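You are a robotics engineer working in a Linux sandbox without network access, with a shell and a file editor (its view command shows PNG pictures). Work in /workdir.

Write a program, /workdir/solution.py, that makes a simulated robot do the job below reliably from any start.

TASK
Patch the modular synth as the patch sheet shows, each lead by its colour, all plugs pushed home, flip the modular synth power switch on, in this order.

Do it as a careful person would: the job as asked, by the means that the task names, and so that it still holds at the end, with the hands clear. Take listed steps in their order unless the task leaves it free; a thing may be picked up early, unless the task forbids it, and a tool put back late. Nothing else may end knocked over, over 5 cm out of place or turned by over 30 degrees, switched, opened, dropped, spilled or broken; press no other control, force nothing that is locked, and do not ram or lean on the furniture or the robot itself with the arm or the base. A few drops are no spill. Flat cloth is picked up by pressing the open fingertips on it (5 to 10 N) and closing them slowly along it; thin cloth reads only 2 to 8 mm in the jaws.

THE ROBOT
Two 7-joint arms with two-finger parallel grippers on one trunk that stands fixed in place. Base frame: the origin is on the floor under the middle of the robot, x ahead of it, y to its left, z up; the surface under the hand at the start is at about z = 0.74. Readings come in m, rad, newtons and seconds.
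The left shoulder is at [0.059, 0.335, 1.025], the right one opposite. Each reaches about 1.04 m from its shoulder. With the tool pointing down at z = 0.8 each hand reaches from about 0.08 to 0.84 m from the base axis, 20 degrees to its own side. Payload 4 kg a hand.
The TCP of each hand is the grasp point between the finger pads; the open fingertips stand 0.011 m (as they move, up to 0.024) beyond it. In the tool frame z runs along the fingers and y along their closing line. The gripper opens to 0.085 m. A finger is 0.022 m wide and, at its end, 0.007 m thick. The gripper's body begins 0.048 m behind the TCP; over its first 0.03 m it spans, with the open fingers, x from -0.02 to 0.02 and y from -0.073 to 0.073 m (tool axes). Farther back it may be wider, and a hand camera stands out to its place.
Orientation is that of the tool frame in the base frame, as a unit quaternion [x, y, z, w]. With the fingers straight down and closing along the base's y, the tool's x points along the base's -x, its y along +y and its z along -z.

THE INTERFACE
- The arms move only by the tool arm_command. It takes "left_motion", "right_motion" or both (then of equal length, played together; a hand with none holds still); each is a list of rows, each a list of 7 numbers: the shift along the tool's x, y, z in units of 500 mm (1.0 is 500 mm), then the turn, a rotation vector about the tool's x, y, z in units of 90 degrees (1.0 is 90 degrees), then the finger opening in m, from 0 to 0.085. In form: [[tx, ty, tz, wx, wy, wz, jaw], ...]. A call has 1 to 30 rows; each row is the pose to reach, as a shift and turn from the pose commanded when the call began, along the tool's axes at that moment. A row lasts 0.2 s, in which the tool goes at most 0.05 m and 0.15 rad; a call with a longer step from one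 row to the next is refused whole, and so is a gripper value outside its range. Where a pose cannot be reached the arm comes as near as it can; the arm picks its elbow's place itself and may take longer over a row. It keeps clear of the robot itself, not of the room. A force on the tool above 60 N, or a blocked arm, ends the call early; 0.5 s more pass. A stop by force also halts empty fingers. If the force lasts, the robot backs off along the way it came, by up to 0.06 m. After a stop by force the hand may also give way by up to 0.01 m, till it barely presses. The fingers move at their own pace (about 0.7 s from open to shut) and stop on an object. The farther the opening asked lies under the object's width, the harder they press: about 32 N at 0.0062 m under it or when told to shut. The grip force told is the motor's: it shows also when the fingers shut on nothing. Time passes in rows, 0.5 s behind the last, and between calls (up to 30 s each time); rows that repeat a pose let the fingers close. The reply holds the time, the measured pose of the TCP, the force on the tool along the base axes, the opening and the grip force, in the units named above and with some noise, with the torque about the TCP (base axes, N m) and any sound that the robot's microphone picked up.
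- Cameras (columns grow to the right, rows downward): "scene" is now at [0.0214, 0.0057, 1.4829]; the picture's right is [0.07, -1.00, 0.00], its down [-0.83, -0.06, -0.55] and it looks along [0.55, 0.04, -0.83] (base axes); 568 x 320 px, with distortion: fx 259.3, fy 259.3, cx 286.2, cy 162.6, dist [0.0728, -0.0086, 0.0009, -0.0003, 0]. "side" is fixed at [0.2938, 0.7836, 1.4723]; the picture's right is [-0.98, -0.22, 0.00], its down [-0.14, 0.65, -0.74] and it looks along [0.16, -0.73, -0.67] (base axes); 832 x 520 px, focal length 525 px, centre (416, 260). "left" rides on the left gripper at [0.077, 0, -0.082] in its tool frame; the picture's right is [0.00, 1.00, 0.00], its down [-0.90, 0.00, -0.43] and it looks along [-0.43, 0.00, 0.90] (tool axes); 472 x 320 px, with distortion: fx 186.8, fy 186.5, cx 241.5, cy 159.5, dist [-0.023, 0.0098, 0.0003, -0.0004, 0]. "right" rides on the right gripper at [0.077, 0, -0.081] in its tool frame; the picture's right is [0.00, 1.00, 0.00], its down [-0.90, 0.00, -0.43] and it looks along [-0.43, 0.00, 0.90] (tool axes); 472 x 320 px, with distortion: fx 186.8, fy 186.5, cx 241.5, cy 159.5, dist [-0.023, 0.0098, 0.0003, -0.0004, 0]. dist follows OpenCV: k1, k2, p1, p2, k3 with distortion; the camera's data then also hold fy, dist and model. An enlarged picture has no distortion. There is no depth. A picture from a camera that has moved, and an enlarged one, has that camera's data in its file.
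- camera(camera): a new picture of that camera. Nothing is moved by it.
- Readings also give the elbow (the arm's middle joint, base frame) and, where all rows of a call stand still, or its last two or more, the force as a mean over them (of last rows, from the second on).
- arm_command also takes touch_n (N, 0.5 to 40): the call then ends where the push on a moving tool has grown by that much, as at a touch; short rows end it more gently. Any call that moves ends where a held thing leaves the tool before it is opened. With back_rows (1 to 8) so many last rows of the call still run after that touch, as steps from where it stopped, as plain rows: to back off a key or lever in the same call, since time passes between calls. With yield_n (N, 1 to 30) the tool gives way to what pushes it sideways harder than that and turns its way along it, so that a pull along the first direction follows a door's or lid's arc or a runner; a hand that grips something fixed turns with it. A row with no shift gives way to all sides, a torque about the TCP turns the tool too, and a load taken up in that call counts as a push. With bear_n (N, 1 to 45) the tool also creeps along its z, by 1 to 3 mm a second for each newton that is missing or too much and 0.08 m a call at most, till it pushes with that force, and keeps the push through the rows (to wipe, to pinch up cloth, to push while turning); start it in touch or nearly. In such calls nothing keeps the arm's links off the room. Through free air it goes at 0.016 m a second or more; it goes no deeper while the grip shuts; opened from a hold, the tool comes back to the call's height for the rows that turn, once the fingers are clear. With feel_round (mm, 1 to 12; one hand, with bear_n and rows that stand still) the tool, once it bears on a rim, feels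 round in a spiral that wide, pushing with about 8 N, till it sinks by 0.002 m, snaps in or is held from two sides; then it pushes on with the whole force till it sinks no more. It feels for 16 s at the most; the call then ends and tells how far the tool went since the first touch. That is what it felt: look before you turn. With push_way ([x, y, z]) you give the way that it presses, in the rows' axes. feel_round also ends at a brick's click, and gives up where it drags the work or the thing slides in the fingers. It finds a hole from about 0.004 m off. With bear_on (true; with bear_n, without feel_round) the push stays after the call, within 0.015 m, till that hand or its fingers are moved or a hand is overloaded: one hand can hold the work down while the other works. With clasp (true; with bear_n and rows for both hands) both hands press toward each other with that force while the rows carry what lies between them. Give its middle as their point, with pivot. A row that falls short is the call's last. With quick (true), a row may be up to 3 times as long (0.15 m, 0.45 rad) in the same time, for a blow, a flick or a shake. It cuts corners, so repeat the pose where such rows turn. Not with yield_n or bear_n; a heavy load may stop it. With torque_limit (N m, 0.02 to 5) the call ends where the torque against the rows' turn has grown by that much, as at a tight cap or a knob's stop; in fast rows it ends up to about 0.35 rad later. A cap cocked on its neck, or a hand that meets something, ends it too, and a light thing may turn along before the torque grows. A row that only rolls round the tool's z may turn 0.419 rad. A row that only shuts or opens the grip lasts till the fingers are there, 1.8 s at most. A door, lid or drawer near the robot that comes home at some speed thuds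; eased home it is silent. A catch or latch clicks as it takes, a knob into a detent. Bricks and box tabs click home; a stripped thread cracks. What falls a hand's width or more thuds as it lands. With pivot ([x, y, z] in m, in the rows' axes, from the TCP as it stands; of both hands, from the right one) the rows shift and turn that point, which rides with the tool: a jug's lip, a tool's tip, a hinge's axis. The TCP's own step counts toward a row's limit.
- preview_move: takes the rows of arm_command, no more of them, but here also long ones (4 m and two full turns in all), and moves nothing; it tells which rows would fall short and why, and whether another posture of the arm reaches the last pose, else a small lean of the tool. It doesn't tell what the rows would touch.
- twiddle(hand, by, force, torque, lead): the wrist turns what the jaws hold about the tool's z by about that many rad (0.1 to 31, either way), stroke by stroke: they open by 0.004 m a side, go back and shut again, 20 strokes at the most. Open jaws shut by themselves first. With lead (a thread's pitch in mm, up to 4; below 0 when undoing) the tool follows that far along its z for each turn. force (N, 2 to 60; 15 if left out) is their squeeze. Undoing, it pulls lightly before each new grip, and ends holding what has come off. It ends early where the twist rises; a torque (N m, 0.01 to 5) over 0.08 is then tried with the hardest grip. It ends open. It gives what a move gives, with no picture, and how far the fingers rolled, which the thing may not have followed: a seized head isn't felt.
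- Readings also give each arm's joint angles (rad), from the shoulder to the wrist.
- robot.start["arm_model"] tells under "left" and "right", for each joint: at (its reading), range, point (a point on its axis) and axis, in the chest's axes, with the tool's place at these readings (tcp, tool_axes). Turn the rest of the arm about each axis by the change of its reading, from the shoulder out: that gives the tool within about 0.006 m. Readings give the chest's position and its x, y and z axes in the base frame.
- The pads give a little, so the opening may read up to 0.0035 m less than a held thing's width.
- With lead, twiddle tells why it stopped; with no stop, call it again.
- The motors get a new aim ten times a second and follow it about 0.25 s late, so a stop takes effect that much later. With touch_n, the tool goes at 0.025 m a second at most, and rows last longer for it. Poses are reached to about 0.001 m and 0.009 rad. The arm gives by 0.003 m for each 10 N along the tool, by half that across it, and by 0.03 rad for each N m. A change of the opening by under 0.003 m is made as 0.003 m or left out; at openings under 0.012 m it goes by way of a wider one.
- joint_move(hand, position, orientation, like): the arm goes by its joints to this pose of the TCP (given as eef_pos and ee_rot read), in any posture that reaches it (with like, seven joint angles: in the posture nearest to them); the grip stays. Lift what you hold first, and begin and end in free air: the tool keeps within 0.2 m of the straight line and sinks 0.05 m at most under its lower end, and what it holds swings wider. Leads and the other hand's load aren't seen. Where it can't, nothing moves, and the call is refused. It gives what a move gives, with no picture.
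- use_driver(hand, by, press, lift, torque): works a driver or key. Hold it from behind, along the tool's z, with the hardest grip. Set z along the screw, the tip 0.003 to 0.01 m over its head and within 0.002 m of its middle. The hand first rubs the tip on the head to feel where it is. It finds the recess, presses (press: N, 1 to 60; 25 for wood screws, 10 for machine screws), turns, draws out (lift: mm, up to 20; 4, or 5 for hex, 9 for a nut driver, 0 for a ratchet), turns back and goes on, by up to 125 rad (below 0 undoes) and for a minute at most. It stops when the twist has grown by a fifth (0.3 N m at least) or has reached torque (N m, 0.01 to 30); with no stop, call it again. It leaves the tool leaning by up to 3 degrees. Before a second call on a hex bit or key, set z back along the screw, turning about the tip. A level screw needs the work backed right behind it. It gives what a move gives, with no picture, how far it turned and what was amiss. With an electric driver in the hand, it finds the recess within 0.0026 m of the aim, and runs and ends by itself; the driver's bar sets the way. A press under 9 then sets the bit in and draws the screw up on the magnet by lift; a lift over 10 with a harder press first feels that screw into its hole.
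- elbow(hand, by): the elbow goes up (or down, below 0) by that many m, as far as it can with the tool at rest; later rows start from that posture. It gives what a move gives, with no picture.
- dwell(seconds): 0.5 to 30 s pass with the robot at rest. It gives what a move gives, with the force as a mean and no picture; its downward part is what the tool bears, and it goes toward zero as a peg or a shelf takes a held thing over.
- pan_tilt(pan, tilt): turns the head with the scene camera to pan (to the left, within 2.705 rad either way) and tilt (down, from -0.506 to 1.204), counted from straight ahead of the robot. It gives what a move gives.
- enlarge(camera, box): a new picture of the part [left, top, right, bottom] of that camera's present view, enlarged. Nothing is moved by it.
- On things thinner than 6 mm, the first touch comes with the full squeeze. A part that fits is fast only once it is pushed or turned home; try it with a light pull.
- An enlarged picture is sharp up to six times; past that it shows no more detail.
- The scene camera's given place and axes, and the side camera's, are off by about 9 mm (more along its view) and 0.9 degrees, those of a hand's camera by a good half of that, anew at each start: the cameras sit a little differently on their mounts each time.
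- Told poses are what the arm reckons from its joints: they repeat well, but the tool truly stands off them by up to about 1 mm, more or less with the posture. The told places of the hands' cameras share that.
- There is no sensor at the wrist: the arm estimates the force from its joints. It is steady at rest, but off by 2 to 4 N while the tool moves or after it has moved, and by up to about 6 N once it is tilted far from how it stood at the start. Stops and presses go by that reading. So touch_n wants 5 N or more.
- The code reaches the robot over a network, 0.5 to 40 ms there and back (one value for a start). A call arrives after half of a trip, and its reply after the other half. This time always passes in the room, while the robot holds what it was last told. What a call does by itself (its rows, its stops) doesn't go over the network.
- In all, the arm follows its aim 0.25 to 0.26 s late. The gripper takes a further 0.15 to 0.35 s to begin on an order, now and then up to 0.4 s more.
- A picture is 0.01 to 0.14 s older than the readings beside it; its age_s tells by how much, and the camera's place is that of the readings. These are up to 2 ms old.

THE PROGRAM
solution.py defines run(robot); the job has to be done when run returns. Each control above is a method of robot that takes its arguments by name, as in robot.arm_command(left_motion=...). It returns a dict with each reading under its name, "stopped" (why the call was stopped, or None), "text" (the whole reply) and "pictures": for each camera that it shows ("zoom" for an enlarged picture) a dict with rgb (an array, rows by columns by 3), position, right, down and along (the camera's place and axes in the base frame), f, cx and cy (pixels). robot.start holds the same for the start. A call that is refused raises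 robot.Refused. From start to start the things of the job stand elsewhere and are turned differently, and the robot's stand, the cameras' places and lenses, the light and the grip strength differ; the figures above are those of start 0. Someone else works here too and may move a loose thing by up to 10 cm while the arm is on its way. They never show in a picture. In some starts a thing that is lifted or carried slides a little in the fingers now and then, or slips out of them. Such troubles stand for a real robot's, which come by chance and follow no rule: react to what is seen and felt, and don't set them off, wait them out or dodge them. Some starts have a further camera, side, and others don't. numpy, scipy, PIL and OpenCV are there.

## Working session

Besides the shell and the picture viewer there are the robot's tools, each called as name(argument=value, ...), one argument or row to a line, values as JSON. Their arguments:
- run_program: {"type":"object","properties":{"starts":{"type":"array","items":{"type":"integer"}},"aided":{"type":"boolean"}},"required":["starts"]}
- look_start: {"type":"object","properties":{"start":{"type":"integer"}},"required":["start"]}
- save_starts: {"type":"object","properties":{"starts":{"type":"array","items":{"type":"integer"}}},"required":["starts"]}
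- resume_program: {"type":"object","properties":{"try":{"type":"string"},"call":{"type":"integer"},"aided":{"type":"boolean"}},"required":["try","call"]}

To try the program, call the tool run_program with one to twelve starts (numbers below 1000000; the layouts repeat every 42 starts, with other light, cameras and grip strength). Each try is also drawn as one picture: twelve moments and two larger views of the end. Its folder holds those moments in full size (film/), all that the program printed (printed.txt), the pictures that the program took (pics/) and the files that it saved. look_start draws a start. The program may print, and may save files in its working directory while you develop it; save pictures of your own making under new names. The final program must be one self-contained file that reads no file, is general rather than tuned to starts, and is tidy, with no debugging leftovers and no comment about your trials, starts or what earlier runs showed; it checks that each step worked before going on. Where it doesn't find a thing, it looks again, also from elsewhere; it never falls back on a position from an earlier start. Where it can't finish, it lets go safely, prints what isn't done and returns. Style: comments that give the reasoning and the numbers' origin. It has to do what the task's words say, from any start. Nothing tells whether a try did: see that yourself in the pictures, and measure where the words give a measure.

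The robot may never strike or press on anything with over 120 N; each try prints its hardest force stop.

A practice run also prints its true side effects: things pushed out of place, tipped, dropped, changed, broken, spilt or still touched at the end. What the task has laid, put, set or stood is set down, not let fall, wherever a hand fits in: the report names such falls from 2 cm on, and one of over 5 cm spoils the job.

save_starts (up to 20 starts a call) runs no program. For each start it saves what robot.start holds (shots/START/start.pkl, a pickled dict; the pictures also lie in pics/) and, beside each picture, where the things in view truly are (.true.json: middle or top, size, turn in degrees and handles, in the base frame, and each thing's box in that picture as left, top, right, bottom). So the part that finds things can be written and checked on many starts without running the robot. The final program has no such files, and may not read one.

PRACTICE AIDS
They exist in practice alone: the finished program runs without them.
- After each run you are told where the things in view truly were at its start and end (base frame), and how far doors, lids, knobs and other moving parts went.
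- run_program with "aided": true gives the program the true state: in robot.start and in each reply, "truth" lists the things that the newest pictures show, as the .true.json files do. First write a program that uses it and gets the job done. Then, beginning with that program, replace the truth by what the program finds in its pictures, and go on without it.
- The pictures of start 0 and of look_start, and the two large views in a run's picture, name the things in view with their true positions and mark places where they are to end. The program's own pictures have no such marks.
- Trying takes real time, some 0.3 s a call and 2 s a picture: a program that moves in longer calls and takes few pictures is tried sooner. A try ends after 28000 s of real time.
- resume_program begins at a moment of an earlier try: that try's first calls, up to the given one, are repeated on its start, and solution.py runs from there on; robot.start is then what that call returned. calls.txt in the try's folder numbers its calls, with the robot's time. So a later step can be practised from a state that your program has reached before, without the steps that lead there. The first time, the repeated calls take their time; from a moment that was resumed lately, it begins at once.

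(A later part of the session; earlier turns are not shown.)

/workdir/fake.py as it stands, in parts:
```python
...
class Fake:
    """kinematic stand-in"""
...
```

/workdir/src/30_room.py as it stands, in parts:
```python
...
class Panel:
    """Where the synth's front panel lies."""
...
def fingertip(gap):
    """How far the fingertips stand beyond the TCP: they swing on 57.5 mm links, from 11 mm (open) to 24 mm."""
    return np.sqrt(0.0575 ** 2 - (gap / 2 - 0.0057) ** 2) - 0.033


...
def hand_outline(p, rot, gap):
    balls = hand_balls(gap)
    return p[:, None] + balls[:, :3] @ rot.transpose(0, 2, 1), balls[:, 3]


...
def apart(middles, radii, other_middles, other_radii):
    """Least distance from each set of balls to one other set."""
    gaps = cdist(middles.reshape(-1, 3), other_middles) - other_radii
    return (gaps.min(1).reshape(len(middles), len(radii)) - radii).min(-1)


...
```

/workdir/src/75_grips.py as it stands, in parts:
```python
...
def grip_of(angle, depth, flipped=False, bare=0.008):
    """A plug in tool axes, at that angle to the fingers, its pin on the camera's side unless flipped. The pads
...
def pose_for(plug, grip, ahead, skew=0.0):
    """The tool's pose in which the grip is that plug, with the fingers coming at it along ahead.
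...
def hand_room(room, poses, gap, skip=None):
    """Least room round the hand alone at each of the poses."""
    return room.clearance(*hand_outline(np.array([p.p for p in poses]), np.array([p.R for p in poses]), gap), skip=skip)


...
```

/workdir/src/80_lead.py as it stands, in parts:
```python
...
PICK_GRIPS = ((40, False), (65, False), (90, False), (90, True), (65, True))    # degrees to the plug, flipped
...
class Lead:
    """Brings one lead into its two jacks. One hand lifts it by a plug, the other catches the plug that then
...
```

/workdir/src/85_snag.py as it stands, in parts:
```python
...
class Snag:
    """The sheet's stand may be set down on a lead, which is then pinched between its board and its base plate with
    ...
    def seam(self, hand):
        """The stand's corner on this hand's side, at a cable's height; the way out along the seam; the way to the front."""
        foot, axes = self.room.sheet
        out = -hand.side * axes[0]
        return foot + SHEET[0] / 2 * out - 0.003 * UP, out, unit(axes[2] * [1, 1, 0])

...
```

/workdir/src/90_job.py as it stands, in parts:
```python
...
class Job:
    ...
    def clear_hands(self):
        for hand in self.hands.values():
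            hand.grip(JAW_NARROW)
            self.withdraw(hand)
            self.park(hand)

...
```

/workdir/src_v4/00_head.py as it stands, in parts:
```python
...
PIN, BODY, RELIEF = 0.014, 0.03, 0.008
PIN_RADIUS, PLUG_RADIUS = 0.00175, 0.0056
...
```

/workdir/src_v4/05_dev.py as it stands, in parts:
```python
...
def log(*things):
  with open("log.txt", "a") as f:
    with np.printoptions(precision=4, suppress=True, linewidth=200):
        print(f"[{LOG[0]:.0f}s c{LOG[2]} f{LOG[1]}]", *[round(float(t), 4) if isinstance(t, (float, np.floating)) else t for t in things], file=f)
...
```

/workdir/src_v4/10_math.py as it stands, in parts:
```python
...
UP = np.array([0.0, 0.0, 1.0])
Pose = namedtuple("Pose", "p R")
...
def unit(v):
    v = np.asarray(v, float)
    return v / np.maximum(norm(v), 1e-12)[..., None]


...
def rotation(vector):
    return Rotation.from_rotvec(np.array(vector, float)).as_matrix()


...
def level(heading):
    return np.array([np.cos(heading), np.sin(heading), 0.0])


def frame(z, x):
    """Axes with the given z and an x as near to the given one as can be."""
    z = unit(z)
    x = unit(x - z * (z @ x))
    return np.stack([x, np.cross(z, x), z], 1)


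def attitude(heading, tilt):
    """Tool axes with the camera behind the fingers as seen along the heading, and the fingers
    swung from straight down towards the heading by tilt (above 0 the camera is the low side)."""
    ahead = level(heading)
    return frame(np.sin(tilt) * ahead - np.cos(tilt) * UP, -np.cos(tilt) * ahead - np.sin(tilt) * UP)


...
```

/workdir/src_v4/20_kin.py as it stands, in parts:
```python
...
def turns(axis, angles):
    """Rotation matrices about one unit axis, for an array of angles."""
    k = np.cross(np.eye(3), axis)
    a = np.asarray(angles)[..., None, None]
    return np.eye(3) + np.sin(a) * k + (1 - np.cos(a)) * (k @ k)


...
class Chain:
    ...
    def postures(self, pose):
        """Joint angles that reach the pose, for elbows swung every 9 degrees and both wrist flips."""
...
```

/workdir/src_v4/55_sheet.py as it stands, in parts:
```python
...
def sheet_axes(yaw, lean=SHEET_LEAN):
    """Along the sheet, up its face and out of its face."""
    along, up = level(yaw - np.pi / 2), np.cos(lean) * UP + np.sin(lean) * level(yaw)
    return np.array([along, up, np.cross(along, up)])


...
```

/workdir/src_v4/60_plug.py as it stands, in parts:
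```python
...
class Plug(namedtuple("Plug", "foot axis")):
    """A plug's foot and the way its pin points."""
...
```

View /workdir/v/a.png

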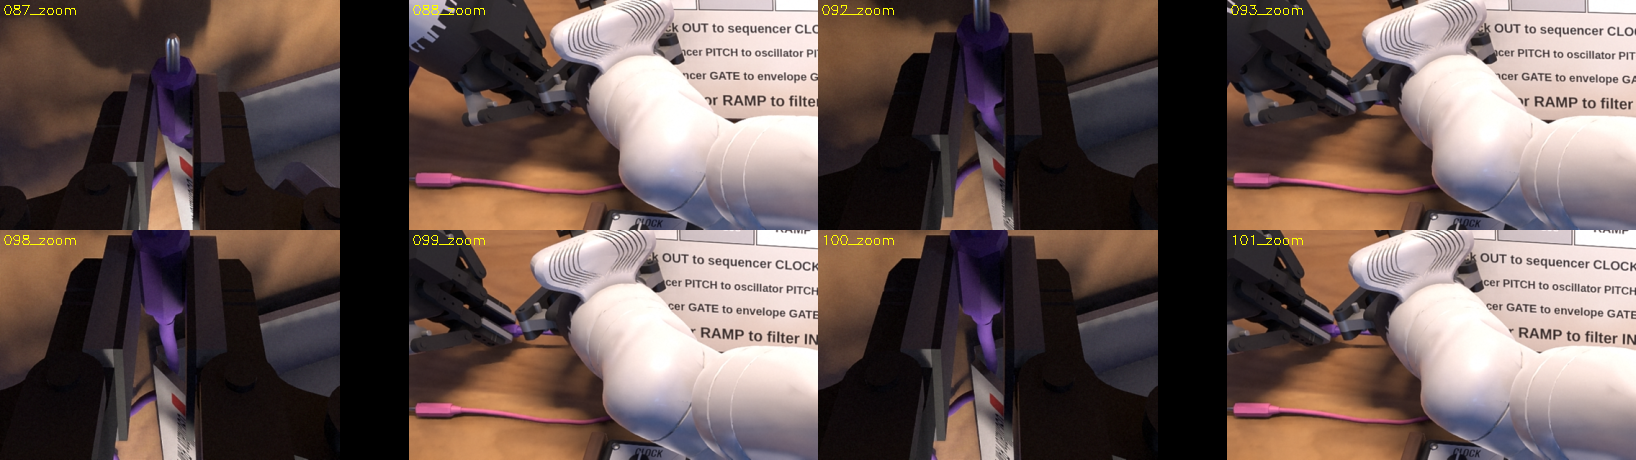

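```bash
cd /workdir && export OMP_NUM_THREADS=1 && cat > t51.py <<'EOF'
from fake import *
import re
Snag.find=lambda s:[]
D={3:(.036,.23,20),8:(.015,.1,25),19:(.042,.05,30),23:(.086,.08,15),38:(.048,.22,15)}
def setup(s):
    d,tail,ang=D[s]
    l=[l for l in open(f'runs/024_start{s}/log.txt')]
    N=lambda t:[float(x) for x in re.findall(r'-?\d+\.\d*(?:e[-+]?\d+)?',t)]
    c=N([x for x in l if 'corner' in x][0]); corner=np.array(c[:3]); along=np.array(c[3:6]); p=N([x for x in l if 'calibrated' in x][0])
    F=Fake(s); j=Job(F); j.room.panel=Panel(p[:3],p[3]); yaw=np.arctan2(along[0],-along[1])
    foot=corner+.2085*along+.009*level(yaw); foot[2]=j.room.table+.005; j.room.sheet=(foot,sheet_axes(yaw))
    j.clear_hands()
    S=Snag(j); h=S.hand=j.hands['left']; corner,out,front=S.seam(h); S.crossing=corner-d*out; S.lead=Lead(j,'pink',[(4,2),(5,0)])
    ax=-np.cos(np.radians(ang))*out+np.sin(np.radians(ang))*front
    return F,j,S,Plug(S.crossing+(tail+BODY)*ax+.0036*UP,ax)
if __name__=='__main__':
  for s in (19,23,8):
    F,j,S,plug=setup(s); d,tail,ang=D[s]; L,R=j.hands.values(); corner,out,front=S.seam(L)
    stops=[]
    for turn,tilt,roll in itertools.product((0,-30,-60,-90),(0,15,30,45),(0,90,-90,180)):
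        axes = attitude(np.arctan2(front[1], front[0]) + np.radians(turn), -np.radians(tilt))@rotation([0,0,np.radians(roll)])
        tip=corner-.018*front+.012*out+.012*UP
        pose=Pose(tip-fingertip(0)*axes[:,2],axes); q=L.chain.postures(pose)
        if len(q) and hand_room(j.room,[pose],0,'sheet')[0]>.011: stops.append(((turn,tilt,roll),pose))
    print('==',s,len(stops),[k for k,_ in stops])
    w=unit(out+.15*front); res=[]
    for (deg,fl),head,pitch,roll in itertools.product(PICK_GRIPS,(0,45,90),(0,.3),(0,.3,.6,-.3,-.6)):
        grip=grip_of(np.radians(deg),PLUG_RADIUS-.001,fl); a=np.cos(np.radians(head))*out+np.sin(np.radians(head))*front; ax=np.cos(pitch)*a-np.sin(pitch)*UP
        T=np.arange(max(tail-.04,0),tail+2*d+.03,.01)
        poses=[pose_for(Plug(S.crossing+.02*front+t*w+(.012+.03*pitch)*UP+BODY*ax,ax),grip,turns(ax,roll)@frame(ax,-UP)[:,0]) for t in T]
        if not len(R.chain.postures(poses[0])) or hand_room(j.room,poses,.011).min()<0: continue
        o=hand_outline(np.array([p.p for p in poses]),np.array([p.R for p in poses]),.011)
        for k,sp in stops:
            m,r=hand_outline(sp.p[None],sp.R[None],0); room=apart(*o,m[0],r); n=np.argmax(np.r_[room,0]<.012)
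            if n and len(R.chain.postures(poses[n-1])): res.append((round(T[n-1]-tail,3),round(room.min()*1e3),deg,fl,head,pitch,roll,k))
    print(len(res),'need',d,'..',2*d); [print(r) for r in sorted(res,reverse=True)[:8]]
EOF
python t51.py
```

```text
== 19 34 [(0, 15, 90), (0, 15, -90), (0, 30, 90), (0, 30, -90), (0, 45, 90), (0, 45, -90), (-30, 30, 90), (-30, 30, -90), (-30, 45, 0), (-30, 45, 90), (-30, 45, -90), (-30, 45, 180), (-60, 15, 0), (-60, 15, 180), (-60, 30, 0), (-60, 30, 90), (-60, 30, -90), (-60, 30, 180), (-60, 45, 0), (-60, 45, 90), (-60, 45, -90), (-60, 45, 180), (-90, 15, 0), (-90, 15, 90), (-90, 15, -90), (-90, 15, 180), (-90, 30, 0), (-90, 30, 90), (-90, 30, -90), (-90, 30, 180), (-90, 45, 0), (-90, 45, 90), (-90, 45, -90), (-90, 45, 180)]
627 need 0.042 .. 0.084
(np.float64(0.09), 10, 90, False, 90, 0.3, -0.6, (-90, 45, -90))
(np.float64(0.09), 4, 40, False, 0, 0, -0.6, (-90, 45, 90))
(np.float64(0.09), -1, 40, False, 0, 0, -0.6, (-90, 45, -90))
(np.float64(0.08), -4, 40, False, 0, 0, -0.6, (-90, 30, 90))
(np.float64(0.08), -8, 40, False, 0, 0, -0.6, (-90, 30, -90))
(np.float64(0.07), -4, 40, False, 0, 0, -0.6, (-90, 15, 90))
(np.float64(0.07), -16, 90, False, 90, 0.3, -0.6, (-90, 30, -90))
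(np.float64(0.06), 4, 90, False, 90, 0.3, -0.3, (-90, 45, -90))
== 23 34 [(0, 15, 90), (0, 15, -90), (0, 30, 90), (0, 30, -90), (0, 45, 90), (0, 45, -90), (-30, 30, 90), (-30, 30, -90), (-30, 45, 0), (-30, 45, 90), (-30, 45, -90), (-30, 45, 180), (-60, 15, 0), (-60, 15, 180), (-60, 30, 0), (-60, 30, 90), (-60, 30, -90), (-60, 30, 180), (-60, 45, 0), (-60, 45, 90), (-60, 45, -90), (-60, 45, 180), (-90, 15, 0), (-90, 15, 90), (-90, 15, -90), (-90, 15, 180), (-90, 30, 0), (-90, 30, 90), (-90, 30, -90), (-90, 30, 180), (-90, 45, 0), (-90, 45, 90), (-90, 45, -90), (-90, 45, 180)]
287 need 0.086 .. 0.172
(np.float64(0.07), -19, 90, True, 90, 0.3, -0.3, (-90, 45, -90))
(np.float64(0.07), -19, 90, True, 90, 0.3, -0.6, (-90, 45, -90))
(np.float64(0.07), -24, 65, False, 45, 0, -0.6, (-90, 45, -90))
(np.float64(0.07), -33, 65, False, 45, 0, -0.6, (-90, 45, 90))
(np.float64(0.06), -19, 90, True, 90, 0.3, -0.6, (-90, 45, 180))
(np.float64(0.06), -19, 90, True, 90, 0.3, -0.6, (-90, 45, 0))
(np.float64(0.06), -22, 90, True, 90, 0.3, -0.6, (-90, 45, 90))
(np.float64(0.05), -28, 90, True, 90, 0.3, -0.6, (-90, 30, 180))
== 8 32 [(0, 15, 90), (0, 15, -90), (0, 30, 90), (0, 30, -90), (0, 45, 90), (0, 45, -90), (-30, 30, 90), (-30, 30, -90), (-30, 45, 90), (-30, 45, -90), (-60, 15, 0), (-60, 15, 180), (-60, 30, 0), (-60, 30, 90), (-60, 30, -90), (-60, 30, 180), (-60, 45, 0), (-60, 45, 90), (-60, 45, -90), (-60, 45, 180), (-90, 15, 0), (-90, 15, 90), (-90, 15, -90), (-90, 15, 180), (-90, 30, 0), (-90, 30, 90), (-90, 30, -90), (-90, 30, 180), (-90, 45, 0), (-90, 45, 90), (-90, 45, -90), (-90, 45, 180)]
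11 need 0.015 .. 0.03
(np.float64(0.05), 15, 90, True, 0, 0.3, -0.6, (-90, 15, 180))
(np.float64(0.05), 15, 90, True, 0, 0.3, -0.6, (-90, 15, 0))
(np.float64(0.05), 15, 90, False, 0, 0.3, -0.6, (-90, 15, 180))
(np.float64(0.05), 15, 90, False, 0, 0.3, -0.6, (-90, 15, 0))
(np.float64(-0.02), -6, 90, True, 90, 0.3, -0.6, (-90, 45, -90))
(np.float64(-0.03), -17, 90, False, 90, 0, -0.6, (-90, 45, -90))
(np.float64(-0.03), -25, 90, True, 90, 0.3, -0.6, (-90, 45, 90))
(np.float64(-0.03), -30, 90, False, 90, 0, -0.6, (-90, 45, 90))
```

```bash
cd /workdir && wc -l src/*.py && cat build.sh && ls runs | tail -12
```

```text
    53 src/00_head.py
    56 src/05_dev.py
    57 src/10_math.py
    79 src/20_kin.py
   162 src/30_room.py
   211 src/40_hand.py
   215 src/50_view.py
    75 src/55_sheet.py
   211 src/60_plug.py
    65 src/70_eyes.py
   127 src/72_survey.py
    65 src/75_grips.py
   150 src/78_sight.py
   446 src/80_lead.py
   144 src/85_snag.py
   194 src/90_job.py
  2310 total
#!/bin/sh
# build.sh [extra files]: concatenates src/ (and extras) into solution.py
cd /workdir && cat src/[0-9]*.py "$@" > solution.py && python -m py_compile solution.py
032_start23
033_start23
034_start3
034_start35
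034_start38
034_start8
035_start3
035_start35
035_start38
035_start8
036_start38
037_start38
```

```bash
cd /workdir && cat src/90_job.py
```

```text
# ---------------------------------------------------------------- the job

def patching_order(patch):
    """Leads whose jacks lie behind those of others come first, as the hands come from the front."""
    left, order = dict(patch), []

    def shuts_in(colour):
        behind = sum(c == column and r < row for column, row in left[colour] for jacks in left.values() for c, r in jacks)
        return behind, sum(row for _, row in left[colour])

    while left:
        order.append(min(left, key=shuts_in))
        del left[order[-1]]
    return order


class Job:
    def __init__(self, robot):
        self.robot, self.reading, self.room = robot, robot.start, Room()
        self.hands = {name: Hand(self, name) for name in ("left", "right")}
        left, right = self.hands.values()
        left.other, right.other = right, left
        self.survey = Survey(self)
        self.random = np.random.default_rng(0)
        self.patch = {}
        self.troubles = 0       # with the present lead
        self.last_trouble = None
        self.heard = Counter()
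        self.pulled = 0         # pops that are accounted for
        self.home = set()       # jacks whose plugs are right in
        self.powered = False

    def call(self, control, **arguments):
        try:
            reply = getattr(self.robot, control)(**arguments)
        except self.robot.Refused as refusal:
            raise Trouble(f"{control} was refused ({refusal})")
        self.reading = {**self.reading, **reply}
        sounds = reply["text"].partition("heard")[2].split("\n")[0]
        self.heard.update(sound for sound in ("snap", "pop", "click") if sound in sounds)
        LOG[0] = self.reading["time_s"]  #DEV
        if sounds: log("HEARD", sounds)  #DEV
        if reply["stopped"] and "touch" not in str(arguments) and "feel" not in str(arguments): log("STOPPED", reply["stopped"])  #DEV
        return reply

    def attempt(self, step, *arguments):
        try:
            step(*arguments)
            return True
        except Trouble as trouble:
            log("TROUBLE", trouble)
            self.last_trouble = trouble
            return False

    def ranked(self, options):
        """Options (cost, ...), cheapest first. After troubles the costs are shaken up, so as to try other ways."""
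        return sorted(((cost + self.random.uniform(0, max(0, self.troubles - 1)), *rest) for cost, *rest in options),
                      key=lambda option: option[0])

    def park(self, hand):
        """Beside the synth and out of the head camera's way, turned as it will be to catch a plug."""
        x, y = (0.42, 0.0) if self.room.panel is None else self.room.panel.place([0.04, -0.08, 0])[:2]
        place = np.array([np.clip(x, 0.36, 0.45), 0.6 * y + 0.33 * hand.side, 1.12])
        if norm(hand.pose.p - place) > 0.03:
            hand.fly_to([Pose(place, attitude(-hand.side * np.radians(degrees), np.radians(20))) for degrees in (80, 55, 20)])

    def withdraw(self, hand):
        """Up and back, out from between the leads."""
        rise = self.room.table + 0.27 - hand.pose.p[2]
        if rise > 0.01:
            planned = hand.best_plan([(k, [shifted(hand.pose, share * rise * (UP - back * hand.pose.R[:, 2] * [1, 1, 0]))])
                                      for k, (share, back) in enumerate(itertools.product((1, 0.6), (0.4, 0, 1, -0.4)))], 1, from_here=True)
            if planned:
                hand.trace(planned[1])
            else:
                hand.nudge(0.05 * UP)

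    def collect_hands(self):
        """After a trouble: empty hands open and come away, and the synth is looked for anew."""
        for hand in self.hands.values():
            if hand.gap < EMPTY:
                hand.held = None
        for hand in self.hands.values():
            if hand.held is None:
                hand.grip(max(hand.jaw, JAW_NARROW))
                if hand.pose.p[2] < self.room.table + 0.3:
                    hand.nudge(-0.04 * hand.aim.R[:, 2])
                    self.withdraw(hand)
        if self.patch:
            self.survey.follow_synth()

    def clear_hands(self):
        for hand in self.hands.values():
            hand.grip(JAW_NARROW)
            self.withdraw(hand)
            self.park(hand)

    def prepare(self):
        self.clear_hands()
        self.survey.find_synth()
        self.survey.calibrate()
        self.patch = self.survey.read_patch()

    def free_leads(self):
        """Best before any lead is plugged, as the arms reach low across the synth for this. Tells whether all lie free."""
        for turn in range(4):
            self.clear_hands()
            self.survey.follow_sheet()
            snag = Snag(self)
            if not snag.colours:
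                return True
            if turn < 3 and not self.attempt(snag.free):
                for hand in self.hands.values():
                    hand.held = None
                self.collect_hands()
        return False

    def inspect(self):
        """A plug that is pulled from its spring pops. Where that was heard and not meant, or a plug is seen to stand
        well proud, those that are not seen to be home are struck off, to be pressed in or plugged anew."""
        self.clear_hands()
        self.survey.follow_synth()
        popped, self.pulled = self.heard["pop"] > self.pulled, self.heard["pop"]
        for column in (0, 3):
            views = self.eyes.zooms(lattice(self.room.panel.jack((column + 1, 1)) + 0.02 * UP, (0.05, 0.08, 0.03), 0.01))
            for jack in [jack for jack in self.home if column <= jack[0] < column + 3]:
                heights = Sight(self, self.room.plugged[jack]).standing(views, jack)
                # One view's height may be 3 mm off.
                if (not heights or np.median(heights) > 0.0025) if popped else (len(heights) > 1 and min(heights) > 0.004):
                    log("STRUCK", jack, heights)
                    self.home.remove(jack)

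    def switch_on(self):
        """Press the rocker's far end, marked ON, with the edge of the shut fingertips. It stands 13 mm over the panel
        and clicks down to 7 mm; no switch takes over 40 N."""
        hand, panel = self.hands["right"], self.room.panel
        spot, options = panel.place([ROCKER[0], ROCKER[1] + 0.01, 0.03]), []
        for degrees, tilt in itertools.product((90, 70, 110, 50, 30, 0), (20, 30, 10)):
            axes = attitude(panel.yaw + np.radians(degrees), np.radians(tilt))
            pose = Pose(spot - axes @ [PAD - 0.001, 0, fingertip(0)], axes)
            options.append((abs(degrees - 90) / 20 + abs(tilt - 20) / 20, [shifted(pose, 0.15 * UP - 0.03 * axes[:, 2] * [1, 1, 0]), pose]))
        planned = hand.best_plan(options)
        if not planned:
            raise Trouble("the power switch cannot be reached")
        hand.fly(planned[1][0])
        hand.grip(0)
        hand.trace(planned[1])
        hand.nudge(-0.013 * UP, touch_n=6)
        hand.drive(-UP, hand.pose.p[2] - planned[2][1][1].p[2] + 0.026, 45, "click")
        hand.slide(planned[2][1][1])
        self.withdraw(hand)
        self.park(hand)
        if not self.survey.lamp_lit():
            raise Trouble("the power lamp is not lit")
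        self.powered = True

    def unpatched(self):
        return [colour for colour in patching_order(self.patch)[:N_LEADS] if not self.home.issuperset(self.patch[colour])]

    def work(self):
        if not restore(self):  #DEV
          if not any(self.attempt(self.prepare) for _ in range(3)):
            return
          checkpoint(self, "prepared")  #DEV
          self.attempt(self.free_leads)
          if not N_LEADS: return  #DEV
        for _ in range(3):
            for colour in self.unpatched():
                log("=====", colour)
                Lead(self, colour, self.patch[colour]).patch()
                if self.heard["pop"] > self.pulled:
                    break       # mend that before more leads shut it in
            self.attempt(self.inspect)
            if not self.unpatched():
                break
        # The power comes last, so it stays off while the patch is not whole.
        for self.troubles in range(4):
            if self.unpatched() or self.attempt(self.switch_on):
                break
            self.attempt(self.collect_hands)


def run(robot):
    robot = Counted(robot)  #DEV
    job = Job(robot)
    job.work()
    job.attempt(job.clear_hands)
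    if not job.powered:
        leads = ", ".join(job.unpatched() if job.patch else ["all"]) or "none"
        print(f"Not done: the power is not seen to be on; leads still to be patched: {leads}. Last trouble: {job.last_trouble}.")
    job.eyes.look("scene")  #DEV
    job.eyes.zooms(job.room.panel.place(lattice(np.array([0.04, 0, 0.03]), (0.2, 0.1, 0.06), 0.02)))  #DEV
    log("END", job.powered, job.heard)  #DEV
```

```bash
cd /workdir && ./build.sh && grep -n "N_LEADS" src/0*.py && cat src/05_dev.py && cat sm.py
```

```text
src/05_dev.py:3:N_LEADS = 7
import pickle, base64, zlib
LOG = [0, 0, 0]
N_LEADS = 7
STATE = None
PINS = []
def log(*things):
  with open("log.txt", "a") as f:
    with np.printoptions(precision=4, suppress=True, linewidth=200):
        print(f"[{LOG[0]:.0f}s c{LOG[2]} f{LOG[1]}]", *[round(float(t), 4) if isinstance(t, (float, np.floating)) else t for t in things], file=f)
def shot(views, plug):
    LOG[1] += 1
    ims = []
    for v in views:
        im = v.rgb[..., ::-1].copy()
        for p in v.project(np.vstack([plug_rims(v, plug)[0], plug.at(PIN)])):
            cv2.circle(im, tuple(np.clip(np.round(p * 16), -9e4, 9e4).astype(int).tolist()), 14, (255, 255, 255), -1, cv2.LINE_AA, 4)
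        ims.append(im)
    cv2.imwrite(f"fit{LOG[1]:03d}.jpg", np.hstack(ims))
class Counted:
    def __init__(s, robot):
        s.r, s.Refused, s.start = robot, robot.Refused, dict(robot.start)
        if STATE:
            s.state = pickle.loads(zlib.decompress(base64.b64decode(STATE)))
            LOG[2] = s.state["call"]
            s.start = dict({**s.state["reading"], **robot.start}, pictures={
                k: dict(v, rgb=np.zeros((v["size"][1], v["size"][0], 3), np.uint8)) for k, v in s.state["lenses"].items()})
    def __getattr__(s, name):
        def f(**k):
            out = getattr(s.r, name)(**k)
            LOG[2] += 1
            return out
        return f
def checkpoint(job, name):
    L = {}
    for k in job.eyes.lenses:
        v = job.eyes.lens(k)
        L[k] = dict(position=v.told.p, right=v.told.R[:, 0], down=v.told.R[:, 1], along=v.told.R[:, 2], f=v.f[0], fy=v.f[1],
                    cx=v.middle[0] + .5, cy=v.middle[1] + .5, dist=v.dist, size=v.size)
    st = dict(call=LOG[2], lenses=L, reading={k: v for k, v in job.reading.items() if k not in ("pictures", "truth")},
              mounts=job.eyes.mounts, whites=job.eyes.whites, panel=(job.room.panel.origin, job.room.panel.yaw), sheet=job.room.sheet,
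              plugged=job.room.plugged, patch=job.patch, home=job.home,
              hands={n: (tuple(h.aim), h.jaw, h.held and tuple(h.held)) for n, h in job.hands.items()})
    pickle.dump(st, open(f"state{LOG[2]:04d}_{name}.pkl", "wb"))
def restore(job):
    if not STATE:
        return False
    st = job.robot.state
    job.eyes.mounts, job.eyes.whites, job.patch = st["mounts"], st["whites"], st["patch"]
    job.room.panel, job.room.sheet, job.room.plugged = Panel(*st["panel"]), st["sheet"], st["plugged"]
    job.home = st.get("home", set(st["plugged"]))
    for n, (aim, jaw, held) in st["hands"].items():
        h = job.hands[n]
        h.aim, h.jaw, h.held = Pose(*aim), jaw, held and Plug(*held)
    return True


import sys,re,os
# sm.py RUN [pattern] : condensed log
run=sys.argv[1]; f=f'runs/{run}/log.txt'
L=open(f if os.path.exists(f) else f'runs/{run}/printed.txt').read().split('\n')
out='';push=[]
for l in L:
    w=l.split()
    if len(w)<4: continue
    k=w[3]; nums=[float(x) for x in re.findall(r'-?\d+\.?\d*(?:e-?\d+)?',l.split(']',1)[-1])]
    if push and k not in('push','HEARD'): out+=f' F{max(push,key=abs):.0f}/{len(push)}'; push=[]
    if k=='=====': out+=f'\n{w[4]:6} {w[0][1:]} {w[1]}:'
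    elif k=='pick': out+=f' pick{w[4][0].upper()}{round(__import__("math").degrees(__import__("math").acos(min(1,nums[-1]))))}'+('p' if 'True' in l else '')+('' if 'skew 0 ' in l else 's')
    elif k=='catch': out+=' catch'
    elif k=='let': out+=' SWAP'
    elif k in('bring','second'): out+=f' |{w[4][0].upper()}'; push=[]
    elif k=='align': out+=f' a{(nums[0]**2+nums[1]**2)**.5:.1f}'
    elif k=='height': out+=f' h{nums[2]:.1f}'
    elif k=='push': push.append(nums[3])
    elif k=='felt': out+=' FELT'
    elif k=='shoulder': out+=' SHOULDER'
    elif k=='HEARD': out+='*' if 'snap' in l else ' HEARD'+l.split('HEARD')[1]
    elif k=='TROUBLE': out+=f' !{w[1]}{w[2]}'+l.split('TROUBLE')[1][:32]
    elif k.isupper(): out+=' '+l.split(']',1)[1][:60]
print(run+out)
```

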